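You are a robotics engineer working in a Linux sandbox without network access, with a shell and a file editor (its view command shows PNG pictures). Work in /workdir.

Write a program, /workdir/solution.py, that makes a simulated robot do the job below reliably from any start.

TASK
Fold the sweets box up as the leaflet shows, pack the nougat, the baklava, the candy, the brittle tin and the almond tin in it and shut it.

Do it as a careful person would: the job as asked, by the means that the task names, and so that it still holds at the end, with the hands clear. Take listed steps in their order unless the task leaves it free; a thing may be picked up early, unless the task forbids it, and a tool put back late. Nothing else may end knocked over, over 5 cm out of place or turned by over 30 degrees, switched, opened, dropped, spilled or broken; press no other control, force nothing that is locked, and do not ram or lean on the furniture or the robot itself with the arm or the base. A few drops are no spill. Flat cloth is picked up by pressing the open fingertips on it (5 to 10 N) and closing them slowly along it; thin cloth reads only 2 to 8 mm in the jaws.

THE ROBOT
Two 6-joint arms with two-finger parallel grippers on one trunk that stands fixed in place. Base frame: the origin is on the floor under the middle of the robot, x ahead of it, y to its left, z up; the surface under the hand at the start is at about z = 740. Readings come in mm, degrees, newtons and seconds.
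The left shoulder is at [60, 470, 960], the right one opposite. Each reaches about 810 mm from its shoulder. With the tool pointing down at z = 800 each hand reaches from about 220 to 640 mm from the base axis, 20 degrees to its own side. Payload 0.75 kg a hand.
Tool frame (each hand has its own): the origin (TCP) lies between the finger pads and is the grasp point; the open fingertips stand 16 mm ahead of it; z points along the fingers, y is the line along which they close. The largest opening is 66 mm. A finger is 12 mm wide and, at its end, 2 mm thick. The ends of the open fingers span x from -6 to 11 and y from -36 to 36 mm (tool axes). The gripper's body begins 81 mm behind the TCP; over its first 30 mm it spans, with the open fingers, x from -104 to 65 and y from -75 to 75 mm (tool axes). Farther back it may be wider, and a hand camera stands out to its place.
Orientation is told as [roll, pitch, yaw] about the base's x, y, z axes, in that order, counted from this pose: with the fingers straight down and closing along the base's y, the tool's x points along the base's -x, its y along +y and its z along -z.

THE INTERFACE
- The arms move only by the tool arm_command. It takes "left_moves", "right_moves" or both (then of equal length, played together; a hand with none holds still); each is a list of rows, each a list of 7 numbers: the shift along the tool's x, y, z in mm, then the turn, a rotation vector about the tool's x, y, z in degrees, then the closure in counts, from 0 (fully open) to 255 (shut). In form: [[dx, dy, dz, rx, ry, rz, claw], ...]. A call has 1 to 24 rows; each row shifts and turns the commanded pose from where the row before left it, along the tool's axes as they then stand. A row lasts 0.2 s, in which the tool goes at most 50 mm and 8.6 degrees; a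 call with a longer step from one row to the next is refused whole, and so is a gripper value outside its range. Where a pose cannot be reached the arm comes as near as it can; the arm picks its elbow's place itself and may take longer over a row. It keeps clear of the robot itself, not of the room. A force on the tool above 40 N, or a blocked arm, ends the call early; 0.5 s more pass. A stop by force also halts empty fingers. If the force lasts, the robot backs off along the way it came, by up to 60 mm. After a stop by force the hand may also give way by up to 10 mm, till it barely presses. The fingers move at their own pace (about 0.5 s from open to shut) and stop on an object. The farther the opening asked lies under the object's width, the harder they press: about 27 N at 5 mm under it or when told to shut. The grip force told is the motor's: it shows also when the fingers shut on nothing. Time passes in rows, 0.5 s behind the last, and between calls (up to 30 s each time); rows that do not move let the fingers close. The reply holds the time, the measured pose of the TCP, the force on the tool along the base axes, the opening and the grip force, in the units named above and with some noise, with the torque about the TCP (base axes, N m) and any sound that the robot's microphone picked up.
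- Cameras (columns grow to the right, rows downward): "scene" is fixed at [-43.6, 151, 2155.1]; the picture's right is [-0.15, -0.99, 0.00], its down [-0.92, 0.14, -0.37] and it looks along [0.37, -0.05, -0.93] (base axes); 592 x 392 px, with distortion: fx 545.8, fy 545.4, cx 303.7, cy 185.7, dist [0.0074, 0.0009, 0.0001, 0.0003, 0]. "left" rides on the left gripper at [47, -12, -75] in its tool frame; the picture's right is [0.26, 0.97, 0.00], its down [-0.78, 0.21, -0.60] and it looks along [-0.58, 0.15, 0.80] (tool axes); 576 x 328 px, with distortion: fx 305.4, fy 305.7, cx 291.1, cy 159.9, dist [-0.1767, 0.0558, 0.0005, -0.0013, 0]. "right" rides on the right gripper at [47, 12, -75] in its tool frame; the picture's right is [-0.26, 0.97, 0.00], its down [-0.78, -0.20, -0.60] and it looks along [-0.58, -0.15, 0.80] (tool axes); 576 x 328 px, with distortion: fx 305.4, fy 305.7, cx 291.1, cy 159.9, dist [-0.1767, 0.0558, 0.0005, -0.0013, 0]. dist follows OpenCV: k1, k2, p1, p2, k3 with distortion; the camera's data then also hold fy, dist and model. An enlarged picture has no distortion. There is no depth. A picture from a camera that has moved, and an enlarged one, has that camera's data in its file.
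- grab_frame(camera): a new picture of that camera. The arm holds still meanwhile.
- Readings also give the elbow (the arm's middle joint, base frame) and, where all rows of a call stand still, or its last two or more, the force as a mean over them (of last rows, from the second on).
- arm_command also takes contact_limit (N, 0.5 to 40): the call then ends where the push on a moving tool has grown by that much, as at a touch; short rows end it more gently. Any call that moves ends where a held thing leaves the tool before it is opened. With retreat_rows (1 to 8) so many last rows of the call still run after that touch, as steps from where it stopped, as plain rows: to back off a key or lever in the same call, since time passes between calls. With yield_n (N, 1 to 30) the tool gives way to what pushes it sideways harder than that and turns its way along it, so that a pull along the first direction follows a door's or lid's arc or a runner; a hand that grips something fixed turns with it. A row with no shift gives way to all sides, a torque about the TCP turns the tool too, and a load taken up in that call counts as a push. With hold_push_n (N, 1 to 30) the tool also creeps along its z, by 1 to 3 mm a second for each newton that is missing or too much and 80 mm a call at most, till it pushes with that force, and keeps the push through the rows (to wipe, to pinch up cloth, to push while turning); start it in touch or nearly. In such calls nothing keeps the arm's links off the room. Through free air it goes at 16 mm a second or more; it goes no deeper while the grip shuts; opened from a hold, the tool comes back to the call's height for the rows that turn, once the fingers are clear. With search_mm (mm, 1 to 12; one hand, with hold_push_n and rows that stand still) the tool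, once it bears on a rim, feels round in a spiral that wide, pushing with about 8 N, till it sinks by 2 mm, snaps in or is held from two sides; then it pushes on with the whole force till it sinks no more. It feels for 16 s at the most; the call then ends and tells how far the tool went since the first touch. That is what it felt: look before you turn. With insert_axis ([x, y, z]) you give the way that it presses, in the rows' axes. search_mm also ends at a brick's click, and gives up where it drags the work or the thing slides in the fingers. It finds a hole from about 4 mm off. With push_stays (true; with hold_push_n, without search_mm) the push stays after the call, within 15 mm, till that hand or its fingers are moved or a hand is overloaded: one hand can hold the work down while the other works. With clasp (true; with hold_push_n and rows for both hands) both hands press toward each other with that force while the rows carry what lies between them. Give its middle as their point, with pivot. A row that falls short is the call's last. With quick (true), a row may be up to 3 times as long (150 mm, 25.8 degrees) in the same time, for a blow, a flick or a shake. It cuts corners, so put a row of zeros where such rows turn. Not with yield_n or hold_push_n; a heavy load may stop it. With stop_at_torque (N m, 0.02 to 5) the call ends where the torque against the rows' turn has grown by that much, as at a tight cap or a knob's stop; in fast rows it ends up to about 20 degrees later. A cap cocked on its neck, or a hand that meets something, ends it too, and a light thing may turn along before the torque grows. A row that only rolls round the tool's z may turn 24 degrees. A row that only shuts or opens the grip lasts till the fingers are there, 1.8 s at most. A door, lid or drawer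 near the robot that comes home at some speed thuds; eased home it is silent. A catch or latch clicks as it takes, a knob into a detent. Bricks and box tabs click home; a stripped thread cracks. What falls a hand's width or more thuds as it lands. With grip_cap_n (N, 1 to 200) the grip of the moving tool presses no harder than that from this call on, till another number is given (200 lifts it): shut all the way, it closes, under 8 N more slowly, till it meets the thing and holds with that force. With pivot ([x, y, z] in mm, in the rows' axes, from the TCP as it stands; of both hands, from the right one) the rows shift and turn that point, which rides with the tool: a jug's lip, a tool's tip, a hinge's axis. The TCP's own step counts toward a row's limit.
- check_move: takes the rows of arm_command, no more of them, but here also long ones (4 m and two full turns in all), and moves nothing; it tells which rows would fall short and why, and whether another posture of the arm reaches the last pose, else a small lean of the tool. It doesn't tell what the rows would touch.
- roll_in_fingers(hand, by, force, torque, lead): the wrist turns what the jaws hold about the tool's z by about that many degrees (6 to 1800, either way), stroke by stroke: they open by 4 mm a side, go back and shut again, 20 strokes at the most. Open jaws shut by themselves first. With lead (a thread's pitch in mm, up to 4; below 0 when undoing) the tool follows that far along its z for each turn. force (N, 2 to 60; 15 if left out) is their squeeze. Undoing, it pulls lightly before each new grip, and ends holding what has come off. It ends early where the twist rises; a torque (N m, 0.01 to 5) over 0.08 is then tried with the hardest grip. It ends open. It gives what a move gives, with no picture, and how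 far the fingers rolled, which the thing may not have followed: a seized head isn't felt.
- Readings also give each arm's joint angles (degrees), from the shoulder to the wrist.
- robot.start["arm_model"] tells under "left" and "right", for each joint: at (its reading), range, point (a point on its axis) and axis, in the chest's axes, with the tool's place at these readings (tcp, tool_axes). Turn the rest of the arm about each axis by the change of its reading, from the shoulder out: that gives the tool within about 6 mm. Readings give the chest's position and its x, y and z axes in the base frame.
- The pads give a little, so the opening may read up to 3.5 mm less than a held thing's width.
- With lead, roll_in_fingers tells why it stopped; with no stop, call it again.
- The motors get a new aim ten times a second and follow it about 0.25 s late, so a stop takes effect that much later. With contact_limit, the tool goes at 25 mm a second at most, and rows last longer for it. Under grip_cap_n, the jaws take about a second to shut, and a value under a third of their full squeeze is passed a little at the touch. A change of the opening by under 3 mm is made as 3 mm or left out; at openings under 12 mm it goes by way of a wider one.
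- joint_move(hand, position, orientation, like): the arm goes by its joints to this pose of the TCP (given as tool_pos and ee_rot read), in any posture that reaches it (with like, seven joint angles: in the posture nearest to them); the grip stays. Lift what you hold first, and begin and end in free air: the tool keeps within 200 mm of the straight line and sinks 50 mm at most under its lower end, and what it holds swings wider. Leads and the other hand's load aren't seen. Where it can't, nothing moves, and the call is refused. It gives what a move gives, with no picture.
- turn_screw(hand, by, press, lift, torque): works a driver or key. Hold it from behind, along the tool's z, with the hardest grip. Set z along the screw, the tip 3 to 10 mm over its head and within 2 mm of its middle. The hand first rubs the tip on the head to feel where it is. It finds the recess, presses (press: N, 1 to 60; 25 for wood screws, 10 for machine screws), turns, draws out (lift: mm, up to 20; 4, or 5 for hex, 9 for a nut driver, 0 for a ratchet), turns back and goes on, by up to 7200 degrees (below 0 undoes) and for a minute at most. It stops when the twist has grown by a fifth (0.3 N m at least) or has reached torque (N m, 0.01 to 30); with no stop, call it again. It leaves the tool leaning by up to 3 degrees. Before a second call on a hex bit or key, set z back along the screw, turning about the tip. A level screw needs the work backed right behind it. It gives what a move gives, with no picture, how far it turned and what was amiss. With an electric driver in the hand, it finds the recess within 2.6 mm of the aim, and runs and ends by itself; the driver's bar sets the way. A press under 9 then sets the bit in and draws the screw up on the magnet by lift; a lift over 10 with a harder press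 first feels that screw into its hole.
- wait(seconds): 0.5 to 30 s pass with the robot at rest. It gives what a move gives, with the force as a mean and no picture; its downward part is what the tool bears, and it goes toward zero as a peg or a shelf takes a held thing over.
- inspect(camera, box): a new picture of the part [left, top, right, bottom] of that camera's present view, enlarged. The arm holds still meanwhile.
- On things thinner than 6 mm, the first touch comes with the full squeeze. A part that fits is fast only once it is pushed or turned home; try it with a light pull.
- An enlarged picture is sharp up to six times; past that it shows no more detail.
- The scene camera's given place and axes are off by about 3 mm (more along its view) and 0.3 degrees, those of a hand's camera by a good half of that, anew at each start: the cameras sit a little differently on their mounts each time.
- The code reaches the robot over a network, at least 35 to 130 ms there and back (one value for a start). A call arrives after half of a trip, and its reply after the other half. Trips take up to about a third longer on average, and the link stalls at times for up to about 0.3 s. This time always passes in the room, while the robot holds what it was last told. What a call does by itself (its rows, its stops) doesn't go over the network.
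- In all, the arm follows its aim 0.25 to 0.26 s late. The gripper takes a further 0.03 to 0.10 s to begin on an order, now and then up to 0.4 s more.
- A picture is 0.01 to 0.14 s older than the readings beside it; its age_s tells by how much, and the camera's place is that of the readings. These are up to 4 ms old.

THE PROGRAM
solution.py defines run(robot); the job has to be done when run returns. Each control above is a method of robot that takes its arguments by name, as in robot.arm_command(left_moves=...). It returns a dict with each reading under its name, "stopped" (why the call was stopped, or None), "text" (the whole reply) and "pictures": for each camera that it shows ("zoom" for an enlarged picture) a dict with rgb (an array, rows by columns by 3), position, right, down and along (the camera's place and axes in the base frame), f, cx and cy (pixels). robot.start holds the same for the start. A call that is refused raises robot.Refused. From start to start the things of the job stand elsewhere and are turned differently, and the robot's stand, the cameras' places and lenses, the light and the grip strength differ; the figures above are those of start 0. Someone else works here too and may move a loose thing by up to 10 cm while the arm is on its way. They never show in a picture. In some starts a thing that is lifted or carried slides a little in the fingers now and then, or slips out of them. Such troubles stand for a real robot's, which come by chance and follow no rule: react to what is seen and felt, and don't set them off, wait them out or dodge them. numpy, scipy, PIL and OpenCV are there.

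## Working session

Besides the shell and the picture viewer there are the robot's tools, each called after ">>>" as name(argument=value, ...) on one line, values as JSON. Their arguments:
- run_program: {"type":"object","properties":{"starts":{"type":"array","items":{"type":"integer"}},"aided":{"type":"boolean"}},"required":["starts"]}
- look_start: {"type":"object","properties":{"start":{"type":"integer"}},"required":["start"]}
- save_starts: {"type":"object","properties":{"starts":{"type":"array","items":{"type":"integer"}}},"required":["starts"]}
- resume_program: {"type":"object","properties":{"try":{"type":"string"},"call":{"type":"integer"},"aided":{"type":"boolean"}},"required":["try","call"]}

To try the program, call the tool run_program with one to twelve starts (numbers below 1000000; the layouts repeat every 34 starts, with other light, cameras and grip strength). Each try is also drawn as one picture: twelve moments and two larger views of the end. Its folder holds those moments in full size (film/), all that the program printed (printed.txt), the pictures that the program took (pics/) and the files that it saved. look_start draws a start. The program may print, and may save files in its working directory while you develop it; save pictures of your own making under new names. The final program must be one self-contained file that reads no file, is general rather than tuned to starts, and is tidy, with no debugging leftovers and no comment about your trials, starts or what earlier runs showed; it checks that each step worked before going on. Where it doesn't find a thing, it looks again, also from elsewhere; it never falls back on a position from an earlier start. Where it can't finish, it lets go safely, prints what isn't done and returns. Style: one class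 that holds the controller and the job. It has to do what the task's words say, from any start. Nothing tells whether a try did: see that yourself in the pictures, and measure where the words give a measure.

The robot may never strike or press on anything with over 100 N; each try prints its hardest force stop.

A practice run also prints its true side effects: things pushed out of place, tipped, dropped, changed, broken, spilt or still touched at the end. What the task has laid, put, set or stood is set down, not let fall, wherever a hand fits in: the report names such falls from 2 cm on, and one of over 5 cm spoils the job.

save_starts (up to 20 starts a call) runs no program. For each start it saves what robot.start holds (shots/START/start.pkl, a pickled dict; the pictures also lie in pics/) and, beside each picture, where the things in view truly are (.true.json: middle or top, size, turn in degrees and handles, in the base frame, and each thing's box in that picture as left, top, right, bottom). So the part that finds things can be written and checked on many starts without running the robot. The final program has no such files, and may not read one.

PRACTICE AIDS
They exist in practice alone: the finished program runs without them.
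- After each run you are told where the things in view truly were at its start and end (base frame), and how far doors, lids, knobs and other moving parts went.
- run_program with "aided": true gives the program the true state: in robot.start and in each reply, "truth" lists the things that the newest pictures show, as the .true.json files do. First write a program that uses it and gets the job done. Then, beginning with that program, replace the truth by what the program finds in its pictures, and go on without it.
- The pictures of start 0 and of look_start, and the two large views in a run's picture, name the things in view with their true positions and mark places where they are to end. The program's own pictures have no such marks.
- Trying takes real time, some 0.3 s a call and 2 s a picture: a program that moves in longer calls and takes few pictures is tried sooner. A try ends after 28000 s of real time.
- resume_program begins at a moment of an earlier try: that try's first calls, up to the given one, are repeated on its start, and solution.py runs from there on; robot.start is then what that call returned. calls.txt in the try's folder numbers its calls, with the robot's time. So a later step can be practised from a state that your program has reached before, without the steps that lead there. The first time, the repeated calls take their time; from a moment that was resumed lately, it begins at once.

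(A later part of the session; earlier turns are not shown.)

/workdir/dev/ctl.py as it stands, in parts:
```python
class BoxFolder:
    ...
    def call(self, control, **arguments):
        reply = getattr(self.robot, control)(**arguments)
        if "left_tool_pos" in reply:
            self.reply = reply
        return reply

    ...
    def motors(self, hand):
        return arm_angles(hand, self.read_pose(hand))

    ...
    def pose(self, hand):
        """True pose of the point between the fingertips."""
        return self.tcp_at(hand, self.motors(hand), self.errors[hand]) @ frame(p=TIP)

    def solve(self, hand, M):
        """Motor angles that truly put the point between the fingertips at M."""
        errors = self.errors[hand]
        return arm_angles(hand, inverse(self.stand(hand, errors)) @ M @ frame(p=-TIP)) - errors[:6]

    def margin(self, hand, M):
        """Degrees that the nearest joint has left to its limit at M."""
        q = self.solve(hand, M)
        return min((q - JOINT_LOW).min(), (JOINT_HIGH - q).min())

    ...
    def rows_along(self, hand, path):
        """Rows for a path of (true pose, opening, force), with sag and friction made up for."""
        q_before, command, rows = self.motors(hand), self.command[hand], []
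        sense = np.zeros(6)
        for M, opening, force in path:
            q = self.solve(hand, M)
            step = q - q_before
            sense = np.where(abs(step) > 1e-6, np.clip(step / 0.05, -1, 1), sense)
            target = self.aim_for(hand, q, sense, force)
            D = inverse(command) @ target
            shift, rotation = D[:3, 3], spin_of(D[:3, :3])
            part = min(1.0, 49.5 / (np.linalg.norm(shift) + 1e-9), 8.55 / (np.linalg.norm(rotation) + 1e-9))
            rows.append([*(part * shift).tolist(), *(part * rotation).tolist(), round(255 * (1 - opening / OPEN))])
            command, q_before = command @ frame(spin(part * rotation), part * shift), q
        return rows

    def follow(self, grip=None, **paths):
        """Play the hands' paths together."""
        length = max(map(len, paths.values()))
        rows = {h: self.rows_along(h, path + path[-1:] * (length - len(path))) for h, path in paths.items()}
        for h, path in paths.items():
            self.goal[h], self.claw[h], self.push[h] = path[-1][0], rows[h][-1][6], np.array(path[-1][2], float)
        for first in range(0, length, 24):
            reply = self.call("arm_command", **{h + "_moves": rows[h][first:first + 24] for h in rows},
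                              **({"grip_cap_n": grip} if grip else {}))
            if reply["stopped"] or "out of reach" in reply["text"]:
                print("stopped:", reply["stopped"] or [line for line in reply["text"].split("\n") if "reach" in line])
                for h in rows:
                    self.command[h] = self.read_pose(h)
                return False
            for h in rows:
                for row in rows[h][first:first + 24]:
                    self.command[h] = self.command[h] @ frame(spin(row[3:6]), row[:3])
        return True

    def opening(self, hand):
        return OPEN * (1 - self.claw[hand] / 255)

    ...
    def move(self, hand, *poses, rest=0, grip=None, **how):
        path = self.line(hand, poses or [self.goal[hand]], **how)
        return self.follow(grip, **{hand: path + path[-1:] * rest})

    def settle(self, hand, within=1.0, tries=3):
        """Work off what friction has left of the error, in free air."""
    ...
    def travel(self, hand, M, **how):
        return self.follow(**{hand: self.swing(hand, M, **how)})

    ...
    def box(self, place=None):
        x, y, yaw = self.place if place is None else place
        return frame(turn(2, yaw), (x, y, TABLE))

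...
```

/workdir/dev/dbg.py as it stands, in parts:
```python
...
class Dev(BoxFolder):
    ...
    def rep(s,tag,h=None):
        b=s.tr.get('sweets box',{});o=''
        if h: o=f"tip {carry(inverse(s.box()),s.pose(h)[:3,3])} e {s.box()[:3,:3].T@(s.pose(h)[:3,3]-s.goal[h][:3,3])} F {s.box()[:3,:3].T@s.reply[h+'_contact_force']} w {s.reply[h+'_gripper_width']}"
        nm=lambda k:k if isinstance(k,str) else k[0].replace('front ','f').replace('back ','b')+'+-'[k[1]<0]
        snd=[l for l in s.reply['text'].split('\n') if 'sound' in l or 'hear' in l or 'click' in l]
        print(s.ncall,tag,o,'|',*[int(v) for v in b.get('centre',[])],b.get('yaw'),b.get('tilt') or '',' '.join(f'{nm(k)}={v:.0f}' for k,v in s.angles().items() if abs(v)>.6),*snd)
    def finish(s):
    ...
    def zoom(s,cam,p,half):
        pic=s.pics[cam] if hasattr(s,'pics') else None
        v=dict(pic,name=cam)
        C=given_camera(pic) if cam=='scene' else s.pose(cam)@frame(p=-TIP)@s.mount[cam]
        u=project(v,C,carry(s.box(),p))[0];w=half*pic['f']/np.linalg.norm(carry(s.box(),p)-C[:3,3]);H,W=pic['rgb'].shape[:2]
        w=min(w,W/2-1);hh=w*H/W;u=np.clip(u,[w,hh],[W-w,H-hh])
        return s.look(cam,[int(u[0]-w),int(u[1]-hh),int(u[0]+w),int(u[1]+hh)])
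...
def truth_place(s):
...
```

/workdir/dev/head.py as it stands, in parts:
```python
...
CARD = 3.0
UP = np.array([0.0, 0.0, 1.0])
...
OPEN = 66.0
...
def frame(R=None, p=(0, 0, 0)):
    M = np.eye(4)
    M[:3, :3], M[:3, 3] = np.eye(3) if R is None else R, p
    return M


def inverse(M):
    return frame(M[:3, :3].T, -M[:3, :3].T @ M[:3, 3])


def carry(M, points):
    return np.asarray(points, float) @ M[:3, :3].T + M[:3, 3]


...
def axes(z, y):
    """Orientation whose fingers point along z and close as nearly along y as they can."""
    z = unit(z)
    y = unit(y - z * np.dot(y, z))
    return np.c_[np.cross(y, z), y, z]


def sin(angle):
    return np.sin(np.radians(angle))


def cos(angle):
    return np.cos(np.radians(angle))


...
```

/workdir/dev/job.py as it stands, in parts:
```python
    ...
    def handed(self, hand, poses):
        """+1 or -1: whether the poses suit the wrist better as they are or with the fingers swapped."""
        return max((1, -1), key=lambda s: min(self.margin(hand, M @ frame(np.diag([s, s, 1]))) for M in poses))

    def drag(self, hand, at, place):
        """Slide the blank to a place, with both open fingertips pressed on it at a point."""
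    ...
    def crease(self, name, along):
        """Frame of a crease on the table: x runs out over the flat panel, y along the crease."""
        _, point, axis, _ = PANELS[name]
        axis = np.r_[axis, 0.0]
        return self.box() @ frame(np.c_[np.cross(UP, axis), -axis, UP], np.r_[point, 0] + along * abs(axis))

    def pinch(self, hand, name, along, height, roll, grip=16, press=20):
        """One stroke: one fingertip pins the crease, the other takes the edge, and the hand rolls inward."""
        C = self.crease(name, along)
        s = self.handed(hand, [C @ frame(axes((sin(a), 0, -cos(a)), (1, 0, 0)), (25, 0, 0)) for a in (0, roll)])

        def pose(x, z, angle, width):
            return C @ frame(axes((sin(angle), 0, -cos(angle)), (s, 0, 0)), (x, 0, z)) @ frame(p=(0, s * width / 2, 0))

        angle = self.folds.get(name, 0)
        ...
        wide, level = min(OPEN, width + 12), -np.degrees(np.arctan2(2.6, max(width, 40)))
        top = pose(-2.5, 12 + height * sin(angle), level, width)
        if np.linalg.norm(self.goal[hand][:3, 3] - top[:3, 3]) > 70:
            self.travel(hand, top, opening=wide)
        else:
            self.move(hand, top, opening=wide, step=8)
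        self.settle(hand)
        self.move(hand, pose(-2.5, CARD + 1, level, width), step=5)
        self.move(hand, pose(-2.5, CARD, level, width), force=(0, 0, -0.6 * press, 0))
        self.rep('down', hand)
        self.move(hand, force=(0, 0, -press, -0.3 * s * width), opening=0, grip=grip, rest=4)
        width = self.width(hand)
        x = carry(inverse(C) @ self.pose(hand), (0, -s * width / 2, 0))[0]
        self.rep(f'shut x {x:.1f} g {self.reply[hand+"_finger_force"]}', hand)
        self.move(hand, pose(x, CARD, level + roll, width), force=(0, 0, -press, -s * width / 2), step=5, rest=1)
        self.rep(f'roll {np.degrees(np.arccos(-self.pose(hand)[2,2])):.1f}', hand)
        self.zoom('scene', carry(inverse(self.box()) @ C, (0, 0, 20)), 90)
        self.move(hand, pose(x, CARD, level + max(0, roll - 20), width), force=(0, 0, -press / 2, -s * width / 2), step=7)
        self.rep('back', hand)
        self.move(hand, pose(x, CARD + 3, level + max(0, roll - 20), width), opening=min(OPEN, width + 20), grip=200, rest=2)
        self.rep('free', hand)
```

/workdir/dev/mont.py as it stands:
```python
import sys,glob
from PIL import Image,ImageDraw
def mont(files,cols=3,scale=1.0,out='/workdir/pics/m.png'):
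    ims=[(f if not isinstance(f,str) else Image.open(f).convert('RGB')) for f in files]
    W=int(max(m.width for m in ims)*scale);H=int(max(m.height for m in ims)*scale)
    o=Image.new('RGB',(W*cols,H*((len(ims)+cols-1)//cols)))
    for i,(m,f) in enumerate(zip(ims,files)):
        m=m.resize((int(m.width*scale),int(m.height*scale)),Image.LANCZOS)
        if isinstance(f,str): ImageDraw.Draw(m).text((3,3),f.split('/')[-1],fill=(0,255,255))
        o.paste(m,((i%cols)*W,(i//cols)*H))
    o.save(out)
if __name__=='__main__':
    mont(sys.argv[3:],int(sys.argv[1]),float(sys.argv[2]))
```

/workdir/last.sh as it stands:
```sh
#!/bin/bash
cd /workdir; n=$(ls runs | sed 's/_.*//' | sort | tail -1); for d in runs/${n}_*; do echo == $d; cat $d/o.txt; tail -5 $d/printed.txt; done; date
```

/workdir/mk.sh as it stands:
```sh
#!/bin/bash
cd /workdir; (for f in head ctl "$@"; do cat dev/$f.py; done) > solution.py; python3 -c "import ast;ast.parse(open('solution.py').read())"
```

>>> resume_program(try="011_start11", call=39, aided=true)

```text
start 11: the program ran to its end; ended at 114 s after 38 calls; force stops 1, the hardest at 40 N; side effects: none; picture: runs/019_start11/film.png
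truly, at the start (base frame, mm): sweets box middle [406.0, 5.0, 741.0], turned 2.0 degrees; nougat middle [379.0, 410.0, 750.0], turned -50.0 degrees; sweets box inside top [406.0, 7.0, 743.0], turned 2.0 degrees; baklava middle [578.0, 377.0, 750.0], turned 137.0 degrees; candy middle [650.0, 348.0, 750.0], turned -89.0 degrees; brittle tin middle [679.0, -324.0, 750.0], turned 46.0 degrees; almond tin middle [353.0, -310.0, 750.0], turned 44.0 degrees; sweets box left front ear middle [301.0, -109.0, 741.0], turned to -0.0 degrees (shut 90.0, open 0.0); sweets box front wall middle [410.0, -104.0, 741.0], turned to -0.0 degrees (shut 90.0, open 0.0); sweets box left side middle [297.0, 1.0, 741.0], turned to 0.0 degrees (shut 90.0, open 0.0); sweets box wall top middle [411.0, -132.0, 741.0], turned to -0.0 degrees (shut 90.0, open 0.0); sweets box inner wall middle [412.0, -160.0, 741.0], turned to -0.0 degrees (shut 90.0, open 0.0); sweets box right front ear middle [519.0, -101.0, 741.0], turned to -0.0 degrees (shut 90.0, open 0.0); sweets box left back ear middle [293.0, 110.0, 741.0], turned to 0.0 degrees (shut 90.0, open 0.0); sweets box right side middle [515.0, 9.0, 741.0], turned to 0.0 degrees (shut 90.0, open 0.0); sweets box back wall middle [402.0, 114.0, 741.0], turned to -0.0 degrees (shut 90.0, open 0.0)
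truly, at the end (base frame, mm): sweets box middle [422.0, -68.0, 741.0], turned 7.0 degrees; nougat middle [379.0, 410.0, 750.0], turned -50.0 degrees; sweets box inside top [422.0, -66.0, 743.0], turned 7.0 degrees; baklava middle [578.0, 377.0, 750.0], turned 137.0 degrees; candy middle [650.0, 348.0, 750.0], turned -89.0 degrees; brittle tin middle [679.0, -324.0, 750.0], turned 46.0 degrees; almond tin middle [353.0, -310.0, 750.0], turned 44.0 degrees; sweets box left side middle [315.0, -82.0, 750.0], turned to 20.8 degrees (shut 90.0, open 0.0); sweets box left back ear middle [302.0, 26.0, 750.0], turned to 0.1 degrees (shut 90.0, open 0.0); sweets box left front ear middle [329.0, -191.0, 750.0], turned to -0.0 degrees (shut 90.0, open 0.0); sweets box back wall middle [408.0, 40.0, 742.0], turned to 0.0 degrees (shut 90.0, open 0.0); sweets box front wall middle [436.0, -176.0, 742.0], turned to 0.4 degrees (shut 90.0, open 0.0); sweets box wall top middle [439.0, -205.0, 742.0], turned to -0.0 degrees (shut 90.0, open 0.0); sweets box inner wall middle [443.0, -232.0, 742.0], turned to -0.0 degrees (shut 90.0, open 0.0); sweets box lid flap middle [382.0, 242.0, 741.0], turned to 0.0 degrees (shut 90.0, open 0.0); sweets box left lid wing middle [296.0, 134.0, 742.0], turned to 0.1 degrees (shut 90.0, open 0.0)
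truly, parts that move: sweets box left front ear turns from 90 (shut) to 0 (open) degrees: -0 at the start, -0 to -0 on the way, -0 at the end; sweets box front wall turns from 90 (shut) to 0 (open) degrees: -0 at the start, -0 to 0.4 on the way, 0.4 at the end; sweets box left side turns from 90 (shut) to 0 (open) degrees: 0 at the start, 0 to 48.6 on the way, 20.8 at the end; sweets box wall top turns from 90 (shut) to 0 (open) degrees: -0 at the start, -0 to -0 on the way, -0 at the end; sweets box inner wall turns from 90 (shut) to 0 (open) degrees: -0 at the start, -0 to -0 on the way, -0 at the end; sweets box right front ear turns from 90 (shut) to 0 (open) degrees: -0 at the start, -0 to -0 on the way, 0 at the end; sweets box left back ear turns from 90 (shut) to 0 (open) degrees: 0 at the start, 0 to 0.2 on the way, 0.1 at the end; sweets box right side turns from 90 (shut) to 0 (open) degrees: 0 at the start, 0 to 0.3 on the way, 0.3 at the end
```

```bash
cd /workdir && ./last.sh;  d=$(ls -d runs/* | tail -1); python3 dev/mont.py 3 0.8 $d/pics/*zoom.png
```

```text
== runs/019_start11
[402.  -70.3   3.2]
MARK drag call 45 t 70.0
50 down tip [-108.4   -0.     1.6] e [ 0.1 -0.  -0.1] F [-2.7 -4.6 16.6] w 65.9 | 402 -70 741 3.0  
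51 shut x -6.7 g 15.0 tip [-105.6    0.4    1.8] e [2.9 0.4 0.1] F [ 2.4  2.8 22.6] w 56.7 | 400 -70 741 3.0  
52 roll 32.3 tip [-101.5   -1.    17. ] e [-1.7 -1.  -3.1] F [-11.6   1.7  27.7] w 48.3 | 402 -68 741 5.0  side-=37
54 back tip [-103.6   -4.1   12.4] e [ 0.8 -4.1  1. ] F [-1.   0.6 11.2] w 39.1 | 409 -71 741 5.0  side-=20
55 free tip [-103.9   -1.8   14.2] e [ 0.4 -1.8 -0.2] F [-2.8 -4.4  2. ] w 65.7 | 415 -69 741 5.0  side-=14
[414.9 -69.1   4.7]
60 down tip [-107.9   -0.3    2.6] e [-0.1 -0.3  0.8] F [-0.3 -2.9 14.2] w 65.5 | 416 -69 742 5.0  side-=14
61 shut x -0.8 g 14.8 tip [-108.5    0.     2.2] e [-0.8  0.   0.5] F [ 1.9  2.  20.8] w 50.6 | 411 -70 741 4.0  side-=14
stopped: stopped in row 2 (right hand): the force on the tool passed its limit at 40 N (the readings are from after the stop); the commanded pose is now the measured one
62 roll 1.9 tip [-108.7    0.2    2.9] e [ -6.7   0.2 -17.1] F [0.1 0.8 1.2] w 46.4 | 413 -69 741 5.0  side-=15
64 back tip [-105.7   -4.1   18. ] e [ 0.9 -4.1  5.4] F [-3.6 -3.2  0.7] w 33.0 | 421 -68 741 6.0  side-=16
65 free tip [-105.     5.8   26.3] e [ 1.6  5.8 10.8] F [-3.7 -2.7  1.1] w 65.9 | 421 -68 741 6.0  side-=16
[420.7 -68.3   5.9]
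71 down tip [-106.3    0.2    2.5] e [1.2 0.2 0.8] F [ 2.4  1.5 14.7] w 65.5 | 421 -68 741 6.0  side-=16
72 shut x -0.1 g 15.0 tip [-108.3    0.3    2. ] e [-0.7  0.3  0.3] F [ 3.   0.2 23.7] w 48.9 | 417 -69 741 6.0  side-=16
73 roll 28.2 tip [-104.8   -0.8   14.6] e [-0.3 -0.8 -1.4] F [-10.5  -1.4  25.7] w 44.7 | 418 -68 741 7.0  side-=49
75 back tip [-106.2   -2.6   11.5] e [ 1.6 -2.6  3.4] F [ 0.7 -0.6  7.6] w 37.2 | 422 -68 741 7.0  side-=34
76 free tip [-108.    1.   14.] e [-0.3  1.   2.9] F [-3.  -3.6  1.4] w 65.9 | 422 -68 741 7.0  side-=21
[422.1 -68.1   7.3]
77 wait  | 422 -68 741 7.0  side-=21
MARK end call 77 t 114.4
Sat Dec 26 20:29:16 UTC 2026
```

View /workdir/pics/m.png

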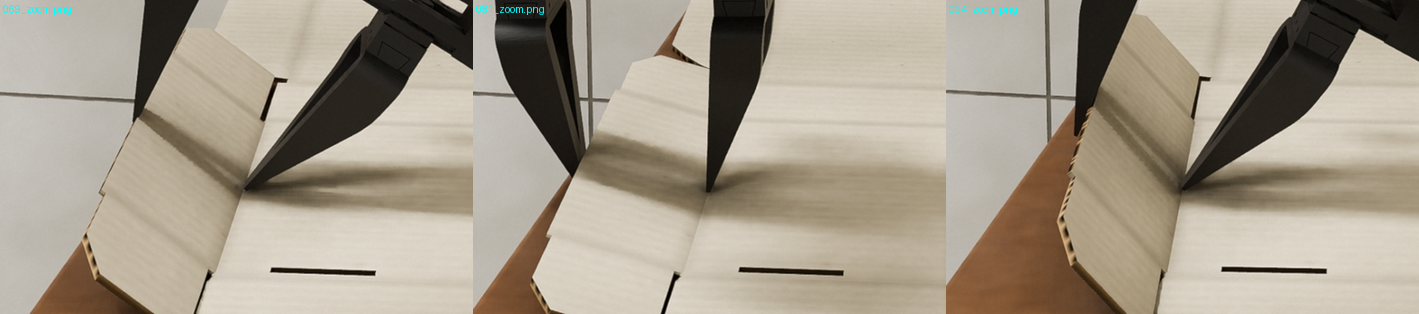

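```bash
cd /workdir && python3 - <<'E'
s=open('dev/ctl.py').read()
s=s.replace('''        q_before, command, rows = self.motors(hand), self.command[hand], []
''','''        command, rows = self.command[hand], []
        q_before = self.solve(hand, self.goal[hand]) if np.any(path[0][2]) else self.motors(hand)
''')
s=s.replace("np.array(path[-1][2], float)","path[-1][2]")
open('dev/ctl.py','w').write(s)
s=open('dev/dbg.py').read()
s=s.replace("{v:.0f}' for k,v","{v:.1f}' for k,v")
open('dev/dbg.py','w').write(s)
s=open('dev/job.py').read()
i=s.index("        self.move(hand, pose(-2.5, CARD, level, width), force")
s=s[:i]+'''        self.move(hand, pose(-2.5, CARD, level, width), force=(0, 0, -0.6 * press, 0))
        self.move(hand, force=(0, 0, -press, -0.4 * s * width), opening=0, grip=grip, rest=4)
        width = self.width(hand)
        x = carry(inverse(C) @ self.pose(hand), (0, -s * width / 2, 0))[0]
        self.rep(f'shut x {x:.1f} g {self.reply[hand+"_finger_force"]}', hand)
        self.goal[hand] = pose(x, CARD, level, width)
        self.move(hand, pose(x, CARD, level + roll, width), force=(0, 0, -press, -s * width / 2), step=5, rest=1)
        self.rep(f'roll {np.degrees(np.arccos(-self.pose(hand)[2,2])):.1f}', hand)
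        for t in hold:
            self.call('wait', seconds=t);self.rep('held', hand)
        wide = min(OPEN, self.width(hand) + 18)
        self.move(hand, pose(x, CARD, level + roll - 7, wide), force=(0, 0, -press / 3, -s * wide / 2), opening=wide, rest=1)
        self.move(hand, pose(x - 2, CARD + 6, level + roll / 3, OPEN), opening=OPEN)
        self.rep('free', hand)
'''
s=s.replace("grip=16, press=20)","grip=14, press=17, hold=())")
open('dev/job.py','w').write(s)
E
cat > dev/e1.py <<'E'
STATE='019_start11/drag.pkl'
def exp(s):
    for roll,hold in ((40,()),(40,()),(40,(5,)),(40,()),(40,(5,))):
        s.pinch('right',('side',-1),-20,50,roll,hold=hold);truth_place(s)
        if not hold: s.call('wait',seconds=4);s.rep('wait')
    s.zoom('scene',(-84,0,20),90)
E
./mk.sh job dbg e1
```

```text
(no output)
```

>>> resume_program(try="019_start11", call=45, aided=true)

```text
start 11: the program ran to its end; ended at 157 s after 48 calls; force stops 1, the hardest at 40 N; side effects: gift box left side is still touched; picture: runs/020_start11/film.png
truly, at the start (base frame, mm): sweets box middle [406.0, 5.0, 741.0], turned 2.0 degrees; nougat middle [379.0, 410.0, 750.0], turned -50.0 degrees; sweets box inside top [406.0, 7.0, 743.0], turned 2.0 degrees; baklava middle [578.0, 377.0, 750.0], turned 137.0 degrees; candy middle [650.0, 348.0, 750.0], turned -89.0 degrees; brittle tin middle [679.0, -324.0, 750.0], turned 46.0 degrees; almond tin middle [353.0, -310.0, 750.0], turned 44.0 degrees; sweets box left front ear middle [301.0, -109.0, 741.0], turned to -0.0 degrees (shut 90.0, open 0.0); sweets box front wall middle [410.0, -104.0, 741.0], turned to -0.0 degrees (shut 90.0, open 0.0); sweets box left side middle [297.0, 1.0, 741.0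], turned to 0.0 degrees (shut 90.0, open 0.0); sweets box wall top middle [411.0, -132.0, 741.0], turned to -0.0 degrees (shut 90.0, open 0.0); sweets box inner wall middle [412.0, -160.0, 741.0], turned to -0.0 degrees (shut 90.0, open 0.0); sweets box right front ear middle [519.0, -101.0, 741.0], turned to -0.0 degrees (shut 90.0, open 0.0); sweets box left back ear middle [293.0, 110.0, 741.0], turned to 0.0 degrees (shut 90.0, open 0.0); sweets box right side middle [515.0, 9.0, 741.0], turned to 0.0 degrees (shut 90.0, open 0.0); sweets box back wall middle [402.0, 114.0, 741.0], turned to -0.0 degrees (shut 90.0, open 0.0)
truly, at the end (base frame, mm): sweets box middle [420.0, -64.0, 741.0], turned 4.0 degrees; nougat middle [379.0, 410.0, 750.0], turned -50.0 degrees; sweets box inside top [420.0, -62.0, 743.0], turned 4.0 degrees; baklava middle [578.0, 377.0, 750.0], turned 137.0 degrees; candy middle [650.0, 348.0, 750.0], turned -89.0 degrees; brittle tin middle [679.0, -324.0, 750.0], turned 46.0 degrees; almond tin middle [353.0, -310.0, 750.0], turned 44.0 degrees; sweets box left side middle [325.0, -71.0, 764.0], turned to 61.7 degrees (shut 90.0, open 0.0); sweets box left front ear middle [333.0, -181.0, 764.0], turned to 0.1 degrees (shut 90.0, open 0.0); sweets box left back ear middle [317.0, 37.0, 764.0], turned to 0.2 degrees (shut 90.0, open 0.0); sweets box front wall middle [428.0, -173.0, 742.0], turned to 0.1 degrees (shut 90.0, open 0.0); sweets box wall top middle [430.0, -201.0, 742.0], turned to -0.1 degrees (shut 90.0, open 0.0); sweets box back wall middle [412.0, 45.0, 741.0], turned to -0.0 degrees (shut 90.0, open 0.0); sweets box inner wall middle [432.0, -229.0, 742.0], turned to -0.1 degrees (shut 90.0, open 0.0); sweets box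 lid flap middle [398.0, 248.0, 741.0], turned to 0.0 degrees (shut 90.0, open 0.0); sweets box right side middle [529.0, -56.0, 742.0], turned to 0.4 degrees (shut 90.0, open 0.0)
truly, parts that move: sweets box left front ear turns from 90 (shut) to 0 (open) degrees: -0 at the start, -0 to 0.1 on the way, 0.1 at the end; sweets box front wall turns from 90 (shut) to 0 (open) degrees: -0 at the start, -0 to 0.4 on the way, 0.1 at the end; sweets box left side turns from 90 (shut) to 0 (open) degrees: 0 at the start, 0 to 114.4 on the way, 61.7 at the end; sweets box wall top turns from 90 (shut) to 0 (open) degrees: -0 at the start, -0.1 to -0 on the way, -0.1 at the end; sweets box inner wall turns from 90 (shut) to 0 (open) degrees: -0 at the start, -0.1 to -0 on the way, -0.1 at the end; sweets box right front ear turns from 90 (shut) to 0 (open) degrees: -0 at the start, -0 to 0.2 on the way, 0.2 at the end; sweets box left back ear turns from 90 (shut) to 0 (open) degrees: 0 at the start, 0 to 0.4 on the way, 0.2 at the end; sweets box right side turns from 90 (shut) to 0 (open) degrees: 0 at the start, 0 to 0.4 on the way, 0.4 at the end
```

```bash
cd /workdir && ./last.sh
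```

```text
== runs/020_start11
52 shut x -5.3 g 11.3 tip [-106.5  -20.1    2.1] e [ 2.  -0.1  0.4] F [ 3.5  3.4 18.8] w 55.6 | 400 -71 741 3.0  
53 roll 32.7 tip [-88.4 -32.    6.4] e [ 12.4 -12.  -13.5] F [0.5 4.  8.7] w 5.9 | 394 -82 741 3.0  side-=5.9
55 free tip [-110.3  -20.5   16.1] e [-1.2 -0.5  1. ] F [ 2.   2.8 -1.4] w 65.9 | 413 -68 741 4.0  side-=5.9
56 wait  | 413 -68 741 4.0  side-=5.9
61 shut x -1.4 g 11.8 tip [-108.6  -20.4    2.3] e [-0.3 -0.4  0.6] F [ 2.9  3.  16.2] w 52.1 | 410 -69 741 4.0  side-=6.0
62 roll 33.1 tip [-104.2  -21.2   17.1] e [-0.9 -1.2 -1.6] F [-9.3 -0.5 23.8] w 47.2 | 411 -68 741 5.0  side-=42.4
stopped: stopped in row 2 (right hand): the force on the tool passed its limit at 40 N (the readings are from after the stop); the commanded pose is now the measured one
64 free tip [-110.1  -14.3   23.4] e [2.9 5.7 8.4] F [ 2.6  2.9 -2.6] w 65.9 | 417 -66 741 5.0  side-=16.0
65 wait  | 417 -66 741 5.0  side-=16.0
72 shut x -1.3 g 12.7 tip [-107.7  -20.4    2.3] e [-0.2 -0.4  0.6] F [ 2.4  1.9 20.3] w 50.0 | 413 -67 741 5.0  side-=16.2
73 roll 33.4 tip [-104.3  -20.8   16.5] e [-1.6 -0.8 -1.6] F [-11.5  -2.2  25.2] w 44.5 | 413 -67 741 5.0  side-=54.3
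74 held tip [-103.8  -20.8   16.5] e [-1.1 -0.8 -1.6] F [-10.3  -0.8  23.6] w 44.5 | 414 -67 741 5.0  side-=54.3
76 free tip [-114.2  -17.8   16. ] e [-1.   2.2  1. ] F [ 3.1  3.6 -1.6] w 65.9 | 420 -66 741 4.0  side-=28.1
80 shut x 3.6 g 11.8 tip [-107.8  -19.4    2.4] e [-2.2  0.6  0.7] F [ 0.   0.3 18.2] w 40.3 | 416 -67 741 4.0  side-=28.5
81 roll 32.9 tip [-102.   -20.7   14.8] e [ 1.8 -0.7 -0.3] F [-8.8 -1.6 25.2] w 38.4 | 416 -67 741 4.0  side-=67.1
83 free tip [-119.8  -18.2   16.5] e [-1.7  1.8  1.6] F [ 3.8  2.5 -2.4] w 65.9 | 419 -67 741 5.0  side-=33.0
84 wait  | 419 -67 741 5.0  side-=33.0
88 shut x 2.0 g 7.0 tip [-104.7  -21.5    2.5] e [-0.3 -1.5  0.8] F [ 4.3  2.8 16.4] w 37.4 | 415 -68 741 4.0  side-=36.8
89 roll 31.8 tip [-91.8 -24.1   8. ] e [ 9.2 -4.1 -6.2] F [-3.6  2.  16.5] w 15.5 | 415 -69 741 5.0  side-=99.5
90 held tip [-86.8 -27.3   4.7] e [14.2 -7.3 -9.5] F [-0.2  1.8 12.1] w 2.7 | 415 -72 741 6.0  side-=114.4
92 free tip [-116.8  -17.3   17.2] e [-0.3  2.7  2.4] F [ 2.7  3.  -1.7] w 65.9 | 420 -64 741 4.0  side-=61.8
MARK end call 93 t 157.2
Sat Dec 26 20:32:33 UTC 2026
```

```bash
cd /workdir && cat > dev/e1.py <<'E'
STATE='020_start11/end.pkl'
def exp(s):
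    h='right';name=('side',-1)
    s.move(h,frame(p=45*UP)@s.goal[h]);s.rep('up');truth_place(s)
    s.pinch(h,name,-20,50,3,hold=(5,10,10));s.move(h,frame(p=45*UP)@s.goal[h]);s.rep('up');truth_place(s)
    s.call('wait',seconds=10);s.rep('wait')
    for hold,wend in(((),25),((),8),((10,10),8)):
        C=s.crease(name,-20);roll=33
        k=s.handed(h,[C@frame(axes((sin(roll),0,-cos(roll)),(1,0,0)),(0,0,20))])
        def pose(x,z,angle,width): return C@frame(axes((sin(angle),0,-cos(angle)),(k,0,0)),(x,0,z))@frame(p=(0,k*width/2,0))
        th=s.folds[name];xo=max(50*cos(th)+6,4)
        x0=xo-66*cos(roll)
        s.move(h,pose(x0,35,roll,66),opening=66,step=10);s.settle(h)
        s.move(h,pose(x0,CARD+1,roll,66),step=6);s.rep(f'down {x0:.1f}',h)
        s.move(h,pose(x0,CARD,roll,66),force=(0,0,-10,-k*33))
        for w in np.linspace(66,wend,5)[1:]:
            path=[]
            for ww in np.linspace(s.opening(h),w,4)[1:]: path.append((pose(x0,CARD,roll,ww),ww,(0,0,-10,-k*ww/2)))
            s.follow(20,right=path);s.rep(f'w {w:.0f} g {s.reply[h+"_finger_force"]}',h)
        s.zoom('scene',(-84,0,20),90)
        for t in hold: s.call('wait',seconds=t);s.rep('held',h)
        s.follow(right=[(pose(x0,CARD,roll,ww),ww,(0,0,-6,-k*ww/2)) for ww in np.linspace(wend,66,6)[1:]]);s.rep('open',h)
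        s.move(h,pose(x0+12,CARD+12,roll,66),pose(x0+12,CARD+55,roll,66),step=10);s.rep('free',h);truth_place(s)
E
./mk.sh job dbg e1
```

```text
(no output)
```

>>> resume_program(try="020_start11", call=93, aided=true)

```text
start 11: the program crashed; ended at 214 s after 16 calls; force stops 1, the hardest at 40 N; side effects: none; picture: runs/021_start11/film.png
truly, at the start (base frame, mm): sweets box middle [406.0, 5.0, 741.0], turned 2.0 degrees; nougat middle [379.0, 410.0, 750.0], turned -50.0 degrees; sweets box inside top [406.0, 7.0, 743.0], turned 2.0 degrees; baklava middle [578.0, 377.0, 750.0], turned 137.0 degrees; candy middle [650.0, 348.0, 750.0], turned -89.0 degrees; brittle tin middle [679.0, -324.0, 750.0], turned 46.0 degrees; almond tin middle [353.0, -310.0, 750.0], turned 44.0 degrees; sweets box left front ear middle [301.0, -109.0, 741.0], turned to -0.0 degrees (shut 90.0, open 0.0); sweets box front wall middle [410.0, -104.0, 741.0], turned to -0.0 degrees (shut 90.0, open 0.0); sweets box left side middle [297.0, 1.0, 741.0], turned to 0.0 degrees (shut 90.0, open 0.0); sweets box wall top middle [411.0, -132.0, 741.0], turned to -0.0 degrees (shut 90.0, open 0.0); sweets box inner wall middle [412.0, -160.0, 741.0], turned to -0.0 degrees (shut 90.0, open 0.0); sweets box right front ear middle [519.0, -101.0, 741.0], turned to -0.0 degrees (shut 90.0, open 0.0); sweets box left back ear middle [293.0, 110.0, 741.0], turned to 0.0 degrees (shut 90.0, open 0.0); sweets box right side middle [515.0, 9.0, 741.0], turned to 0.0 degrees (shut 90.0, open 0.0); sweets box back wall middle [402.0, 114.0, 741.0], turned to -0.0 degrees (shut 90.0, open 0.0)
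truly, at the end (base frame, mm): sweets box middle [417.0, -65.0, 741.0], turned 4.0 degrees; nougat middle [379.0, 410.0, 750.0], turned -50.0 degrees; sweets box inside top [417.0, -64.0, 743.0], turned 4.0 degrees; baklava middle [578.0, 377.0, 750.0], turned 137.0 degrees; candy middle [650.0, 348.0, 750.0], turned -89.0 degrees; brittle tin middle [679.0, -324.0, 750.0], turned 46.0 degrees; almond tin middle [353.0, -310.0, 750.0], turned 44.0 degrees; sweets box left side middle [322.0, -72.0, 764.0], turned to 62.7 degrees (shut 90.0, open 0.0); sweets box left front ear middle [330.0, -182.0, 764.0], turned to 0.1 degrees (shut 90.0, open 0.0); sweets box left back ear middle [315.0, 37.0, 764.0], turned to 0.2 degrees (shut 90.0, open 0.0); sweets box front wall middle [425.0, -174.0, 742.0], turned to 0.1 degrees (shut 90.0, open 0.0); sweets box back wall middle [410.0, 44.0, 742.0], turned to 0.3 degrees (shut 90.0, open 0.0); sweets box wall top middle [427.0, -203.0, 742.0], turned to -0.1 degrees (shut 90.0, open 0.0); sweets box inner wall middle [429.0, -231.0, 742.0], turned to -0.0 degrees (shut 90.0, open 0.0); sweets box lid flap middle [396.0, 247.0, 742.0], turned to 0.0 degrees (shut 90.0, open 0.0); sweets box right side middle [526.0, -58.0, 742.0], turned to 0.4 degrees (shut 90.0, open 0.0)
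truly, parts that move: sweets box left front ear turns from 90 (shut) to 0 (open) degrees: -0 at the start, -0 to 0.1 on the way, 0.1 at the end; sweets box front wall turns from 90 (shut) to 0 (open) degrees: -0 at the start, -0 to 0.4 on the way, 0.1 at the end; sweets box left side turns from 90 (shut) to 0 (open) degrees: 0 at the start, 0 to 114.4 on the way, 62.7 at the end; sweets box wall top turns from 90 (shut) to 0 (open) degrees: -0 at the start, -0.1 to -0 on the way, -0.1 at the end; sweets box inner wall turns from 90 (shut) to 0 (open) degrees: -0 at the start, -0.1 to -0 on the way, -0 at the end; sweets box right front ear turns from 90 (shut) to 0 (open) degrees: -0 at the start, -0 to 0.2 on the way, 0.2 at the end; sweets box left back ear turns from 90 (shut) to 0 (open) degrees: 0 at the start, 0 to 0.4 on the way, 0.2 at the end; sweets box right side turns from 90 (shut) to 0 (open) degrees: 0 at the start, 0 to 0.4 on the way, 0.4 at the end
Traceback (most recent call last):
  File "solution.py", line 671, in run
    try: exp(s)
         ~~~^^^
  File "solution.py", line 705, in exp
    s.move(h,pose(x0,35,roll,66),opening=66,step=10);s.settle(h)
    ~~~~~~^^^^^^^^^^^^^^^^^^^^^^^^^^^^^^^^^^^^^^^^^^
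  File "solution.py", line 335, in move
    return self.follow(grip, **{hand: path + path[-1:] * rest})
           ~~~~~~~~~~~^^^^^^^^^^^^^^^^^^^^^^^^^^^^^^^^^^^^^^^^^
  File "solution.py", line 303, in follow
    rows = {h: self.rows_along(h, path + path[-1:] * (length - len(path))) for h, path in paths.items()}
               ~~~~~~~~~~~~~~~^^^^^^^^^^^^^^^^^^^^^^^^^^^^^^^^^^^^^^^^^^^^
  File "solution.py", line 292, in rows_along
    target = self.aim_for(hand, q, sense, force)
  File "solution.py", line 280, in aim_for
    raise Failed(f"the {hand} hand cannot reach where it has to go {q}")
<run_path>.Failed: the right hand cannot reach where it has to go [  42.1   36.8   89.6   34.2   62.5 -175.6]
```

```bash
cd /workdir && ./last.sh;  d=$(ls -d runs/* | tail -1); python3 dev/mont.py 3 0.8 $d/pics/*zoom.png
```

```text
== runs/021_start11
94 up  | 420 -64 741 4.0  side-=61.7
101 shut x -0.4 g 6.2 tip [-92.  -21.    2.8] e [ 3.3 -1.   0.7] F [ 2.8  0.6 13.6] w 16.8 | 414 -66 741 4.0  side-=70.5
102 roll 0.7 tip [-89.3 -21.6   3.3] e [ 2.7 -1.6  0.4] F [-2.4 -2.7 17.6] w 5.2 | 412 -67 741 4.0  side-=91.6
103 held tip [-90.2 -21.3   3.6] e [ 1.8 -1.3  0.7] F [-3.5 -2.5 19. ] w 3.8 | 412 -67 741 4.0  side-=91.0
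104 held tip [-90.1 -21.1   3.6] e [ 1.9 -1.1  0.7] F [-2.7 -2.9 19.7] w 3.6 | 412 -67 741 4.0  side-=91.0
105 held tip [-90.1 -21.    3.5] e [ 1.9 -1.   0.6] F [-1.8 -1.9 18.9] w 3.6 | 412 -67 741 4.0  side-=91.0
107 free tip [-113.5  -20.4    5.9] e [ 1.  -0.4 -1.5] F [ 1.5  2.4 -1.1] w 65.9 | 417 -65 741 4.0  side-=62.7
108 up  | 417 -65 741 4.0  side-=62.7
109 wait  | 417 -65 741 4.0  side-=62.7
MARK end call 109 t 214.2
  File "solution.py", line 292, in rows_along
    target = self.aim_for(hand, q, sense, force)
  File "solution.py", line 280, in aim_for
    raise Failed(f"the {hand} hand cannot reach where it has to go {q}")
<run_path>.Failed: the right hand cannot reach where it has to go [  42.1   36.8   89.6   34.2   62.5 -175.6]
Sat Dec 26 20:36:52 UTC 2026
```

View /workdir/pics/m.png

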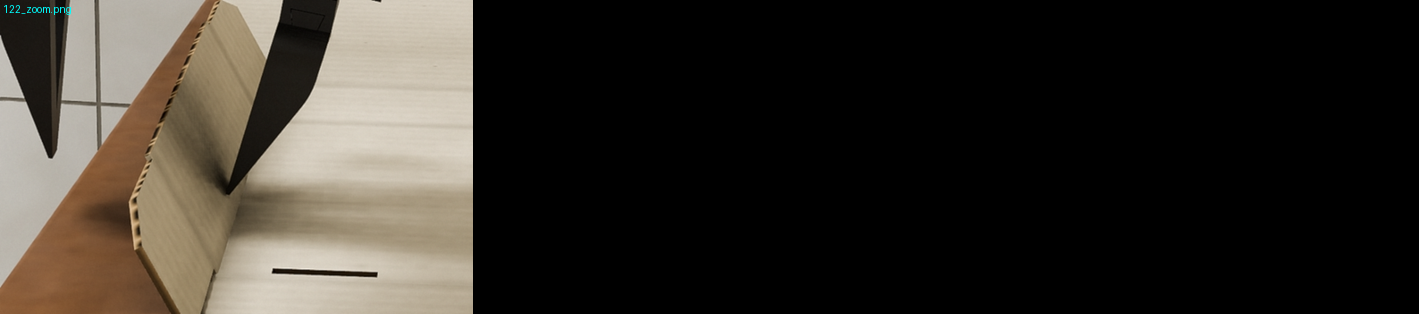

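```bash
cd /workdir && python3 - <<'E'
s=open('dev/job.py').read()
s=s.replace('''        return max((1, -1), key=lambda s: min(self.margin(hand, M @ frame(np.diag([s, s, 1]))) for M in poses))
''','''        def merit(s):
            rolls = np.array([self.solve(hand, M @ frame(np.diag([s, s, 1])))[5] for M in poses])
            return min(25, 170 - abs(rolls).max()) - np.ptp(rolls) / 10 - abs(rolls[0] - self.motors(hand)[5]) / 30

        return max((1, -1), key=merit)
''')
open('dev/job.py','w').write(s)
s=open('dev/e1.py').read()
s=s.replace("020_start11/end","021_start11/end")
i=s.index("    s.move(h,frame(p=45*UP)");j=s.index("    for hold,wend")
s=s[:i]+s[j:]
open('dev/e1.py','w').write(s)
E
./mk.sh job dbg e1
```

```text
(no output)
```

>>> resume_program(try="021_start11", call=109, aided=true)

```text
start 11: the program crashed; ended at 251 s after 31 calls; force stops 0; side effects: gift box left side is still touched; picture: runs/022_start11/film.png
truly, at the start (base frame, mm): sweets box middle [406.0, 5.0, 741.0], turned 2.0 degrees; nougat middle [379.0, 410.0, 750.0], turned -50.0 degrees; sweets box inside top [406.0, 7.0, 743.0], turned 2.0 degrees; baklava middle [578.0, 377.0, 750.0], turned 137.0 degrees; candy middle [650.0, 348.0, 750.0], turned -89.0 degrees; brittle tin middle [679.0, -324.0, 750.0], turned 46.0 degrees; almond tin middle [353.0, -310.0, 750.0], turned 44.0 degrees; sweets box left front ear middle [301.0, -109.0, 741.0], turned to -0.0 degrees (shut 90.0, open 0.0); sweets box front wall middle [410.0, -104.0, 741.0], turned to -0.0 degrees (shut 90.0, open 0.0); sweets box left side middle [297.0, 1.0, 741.0], turned to 0.0 degrees (shut 90.0, open 0.0); sweets box wall top middle [411.0, -132.0, 741.0],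 turned to -0.0 degrees (shut 90.0, open 0.0); sweets box inner wall middle [412.0, -160.0, 741.0], turned to -0.0 degrees (shut 90.0, open 0.0); sweets box right front ear middle [519.0, -101.0, 741.0], turned to -0.0 degrees (shut 90.0, open 0.0); sweets box left back ear middle [293.0, 110.0, 741.0], turned to 0.0 degrees (shut 90.0, open 0.0); sweets box right side middle [515.0, 9.0, 741.0], turned to 0.0 degrees (shut 90.0, open 0.0); sweets box back wall middle [402.0, 114.0, 741.0], turned to -0.0 degrees (shut 90.0, open 0.0)
truly, at the end (base frame, mm): sweets box middle [479.0, -51.0, 742.0], turned 7.0 degrees; nougat middle [379.0, 410.0, 750.0], turned -50.0 degrees; sweets box inside top [479.0, -50.0, 743.0], turned 7.0 degrees; baklava middle [578.0, 377.0, 750.0], turned 137.0 degrees; candy middle [650.0, 348.0, 750.0], turned -89.0 degrees; brittle tin middle [679.0, -324.0, 750.0], turned 46.0 degrees; almond tin middle [353.0, -310.0, 750.0], turned 44.0 degrees; sweets box left side middle [378.0, -63.0, 759.0], turned to 44.4 degrees (shut 90.0, open 0.0); sweets box left front ear middle [391.0, -173.0, 759.0], turned to 0.1 degrees (shut 90.0, open 0.0); sweets box left back ear middle [365.0, 45.0, 759.0], turned to 0.2 degrees (shut 90.0, open 0.0); sweets box front wall middle [492.0, -160.0, 742.0], turned to 0.5 degrees (shut 90.0, open 0.0); sweets box wall top middle [495.0, -188.0, 742.0], turned to -0.1 degrees (shut 90.0, open 0.0); sweets box back wall middle [466.0, 57.0, 742.0], turned to 0.1 degrees (shut 90.0, open 0.0); sweets box inner wall middle [499.0, -216.0, 742.0], turned to -0.1 degrees (shut 90.0, open 0.0); sweets box right side middle [587.0, -38.0, 742.0], turned to 0.4 degrees (shut 90.0, open 0.0); sweets box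 right front ear middle [600.0, -147.0, 742.0], turned to 0.2 degrees (shut 90.0, open 0.0)
truly, parts that move: sweets box left front ear turns from 90 (shut) to 0 (open) degrees: -0 at the start, -0 to 0.1 on the way, 0.1 at the end; sweets box front wall turns from 90 (shut) to 0 (open) degrees: -0 at the start, -0 to 0.5 on the way, 0.5 at the end; sweets box left side turns from 90 (shut) to 0 (open) degrees: 0 at the start, 0 to 91.6 on the way, 44.4 at the end; sweets box wall top turns from 90 (shut) to 0 (open) degrees: -0 at the start, -0.1 to -0 on the way, -0.1 at the end; sweets box inner wall turns from 90 (shut) to 0 (open) degrees: -0 at the start, -0.1 to -0 on the way, -0.1 at the end; sweets box right front ear turns from 90 (shut) to 0 (open) degrees: -0 at the start, -0 to 0.3 on the way, 0.2 at the end; sweets box left back ear turns from 90 (shut) to 0 (open) degrees: 0 at the start, 0 to 0.2 on the way, 0.2 at the end; sweets box right side turns from 90 (shut) to 0 (open) degrees: 0 at the start, 0 to 0.4 on the way, 0.4 at the end
Traceback (most recent call last):
  File "solution.py", line 675, in run
    try: exp(s)
         ~~~^^^
  File "solution.py", line 712, in exp
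    s.follow(20,right=path);s.rep(f'w {w:.0f} g {s.reply[h+"_finger_force"]}',h)
    ~~~~~~~~^^^^^^^^^^^^^^^
  File "solution.py", line 303, in follow
    rows = {h: self.rows_along(h, path + path[-1:] * (length - len(path))) for h, path in paths.items()}
               ~~~~~~~~~~~~~~~^^^^^^^^^^^^^^^^^^^^^^^^^^^^^^^^^^^^^^^^^^^^
  File "solution.py", line 292, in rows_along
    target = self.aim_for(hand, q, sense, force)
  File "solution.py", line 280, in aim_for
    raise Failed(f"the {hand} hand cannot reach where it has to go {q}")
<run_path>.Failed: the right hand cannot reach where it has to go [ 40.8  70.8  35.4  19.   99.8 -51.8]
```

```bash
cd /workdir && ./last.sh;  d=$(ls -d runs/* | tail -1); python3 dev/mont.py 3 0.8 $d/pics/*zoom.png
```

```text
== runs/022_start11
114 down -26.4 tip [-85.3 -19.2  23.9] e [-0.   0.8  1.9] F [-4.6 -3.5  1.4] w 65.9 | 417 -65 741 4.0  side-=62.7
116 w 56 g 7.1 tip [-83.1 -21.4  19.9] e [-2.2 -1.4  1.8] F [-7.6 -2.  16.4] w 58.0 | 421 -65 741 5.0  side-=62.3
117 w 46 g 0.9 tip [-80.  -22.   16.2] e [-3.3 -2.   0.8] F [-11.2  -5.   16.2] w 45.4 | 433 -62 741 6.0  side-=60.9
118 w 35 g 9.0 tip [-73.5 -19.7  16. ] e [-1.1  0.3  3.4] F [-4.7  0.  19.5] w 37.8 | 442 -59 741 6.0  side-=62.7
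119 w 25 g 0.2 tip [-65.6 -21.1  10.2] e [ 2.5 -1.1  0.4] F [-3.8 -0.1 15.1] w 23.1 | 441 -59 741 6.0  side-=89.7
121 open tip [-79.  -22.5  21.6] e [ 6.3 -2.5  0.6] F [6.2 5.8 4.5] w 65.7 | 446 -60 741 6.0  side-=62.7
122 free tip [-96.3 -20.5  76.7] e [ 0.9 -0.5  0.7] F [ 0.1 -0.7 -2.4] w 65.9 | 436 -62 742 5.0  side-=62.2
127 down -26.0 tip [-85.4 -19.7  23.2] e [0.2 0.3 1.2] F [-5.8 -5.   2.5] w 65.7 | 437 -62 741 5.0  side-=62.2
129 w 52 g 0.1 tip [-82.1 -21.2  17.6] e [-2.6 -1.2  0.6] F [-10.9  -6.5  19.1] w 51.2 | 444 -59 741 6.0  side-=64.7
130 w 37 g 12.5 tip [-76.2 -18.6  15.2] e [-2.7  1.4  2.1] F [-12.7  -4.6  22. ] w 40.9 | 459 -54 742 7.0  side-=58.0
131 w 22 g 17.4 tip [-70.6 -16.4  18.4] e [-3.2  3.6  9.3] F [-13.   -7.2  25.6] w 35.7 | 464 -52 741 6.0  side-=61.3
132 w 8 g 17.8 tip [-62.8 -13.6  18.7] e [-1.5  6.4 13.6] F [-14.4  -6.   29.4] w 33.8 | 472 -49 741 6.0  side-=62.0
134 open tip [-77.8 -22.3  21.6] e [ 7.8 -2.3  0.6] F [7.4 5.2 5.7] w 65.7 | 468 -56 741 6.0  side-=59.9
135 free tip [-96.6 -19.9  73.7] e [ 1.   0.1 -2.3] F [ 0.1  0.3 -1.3] w 65.9 | 455 -60 742 4.0  side-=59.9
137 down -24.3 tip [-86.2 -17.4  24.2] e [1.2 2.6 2.2] F [-2.2 -0.6  1.1] w 65.9 | 455 -60 742 4.0  side-=59.9
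139 w 52 g 2.9 tip [-84.7 -20.5  17.8] e [-3.4 -0.5  0.8] F [-10.8  -5.5  18.8] w 52.3 | 467 -57 741 6.0  side-=49.2
140 w 37 g 20.0 tip [-78.2 -18.7  16.9] e [-3.   1.3  3.8] F [-11.8  -7.2  21.4] w 45.1 | 479 -51 742 7.0  side-=44.4
MARK end call 140 t 251.4
  File "solution.py", line 292, in rows_along
    target = self.aim_for(hand, q, sense, force)
  File "solution.py", line 280, in aim_for
    raise Failed(f"the {hand} hand cannot reach where it has to go {q}")
<run_path>.Failed: the right hand cannot reach where it has to go [ 40.8  70.8  35.4  19.   99.8 -51.8]
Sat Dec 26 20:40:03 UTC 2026
```

View /workdir/pics/m.png

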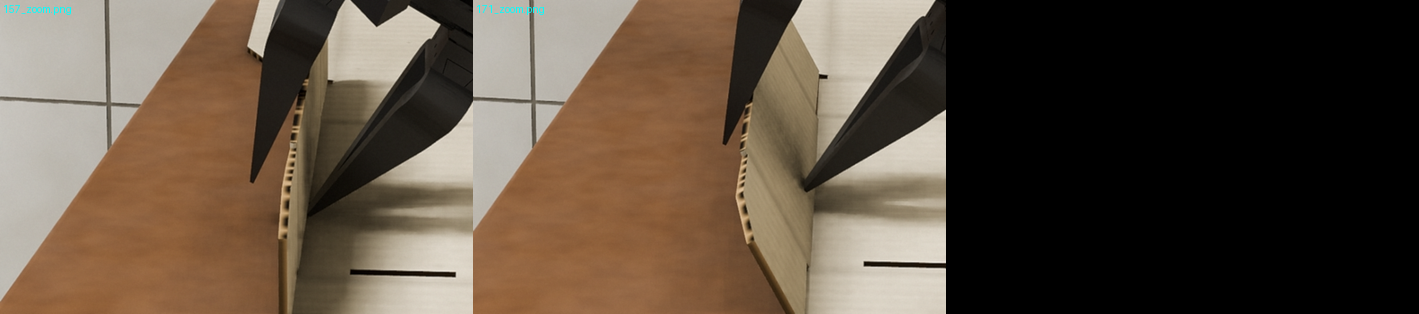

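```bash
cd /workdir && cat >> dev/job.py <<'E'

    def fork(self, hand, name, along, height, roll, hold=(), press=8):
        """Close on a half raised panel down by its crease, and lean it inward."""
        C = self.crease(name, along)
        s = self.handed(hand, [C @ frame(axes((sin(a), 0, -cos(a)), (1, 0, 0))) for a in (0, roll)])

        def pose(x, z, angle, width):
            return C @ frame(axes((sin(angle), 0, -cos(angle)), (s, 0, 0)), (x, 0, z)) @ frame(p=(0, s * width / 2, 0))

        angle = self.folds.get(name, 0)
        low, high = min(0, height * cos(angle)) - 7, max(0, height * cos(angle)) + 9
        wide = high - low
        top = pose(low, 12 + height, 0, wide)
        if np.linalg.norm(self.goal[hand][:3, 3] - top[:3, 3]) > 70:
            self.travel(hand, top, opening=wide)
        else:
            self.move(hand, top, opening=wide, step=8)
        self.settle(hand)
        self.move(hand, pose(low, CARD + 1, 0, wide), step=8)
        self.follow(200, **{hand: [(pose(-2, CARD, 0, w), w, (0, 0, -press)) for w in np.linspace(wide, 0, 7)[1:]]})
        self.move(hand, force=(0, 0, -press), rest=2)
        self.rep('shut', hand)
        self.move(hand, pose(-2, CARD + 1.5, roll, 3), force=(0, 0, -press), step=5, rest=1)
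        self.rep(f'roll {np.degrees(np.arccos(-self.pose(hand)[2,2])):.1f} {self.reply[hand+"_finger_force"]}', hand)
        self.zoom('scene', carry(inverse(self.box()) @ C, (0, 0, 20)), 90)
        for t in hold:
            self.call('wait', seconds=t);self.rep('held', hand)
        self.move(hand, pose(-2, CARD + 1.5, 0, 3), force=(0, 0, -2), step=7)
        self.rep('back', hand)
        self.move(hand, pose(-8, CARD + 3, 0, 45), opening=45, rest=1)
        self.move(hand, pose(-8, height + 12, 0, 45))
        self.rep('free', hand)
E
cat > dev/e1.py <<'E'
STATE='021_start11/end.pkl'
def exp(s):
    h='right';name=('side',-1)
    for roll,hold in((35,()),(35,(5,5)),(55,()),(55,(5,10))):
        s.fork(h,name,-55,50,roll,hold);truth_place(s)
E
./mk.sh job dbg e1
```

```text
(no output)
```

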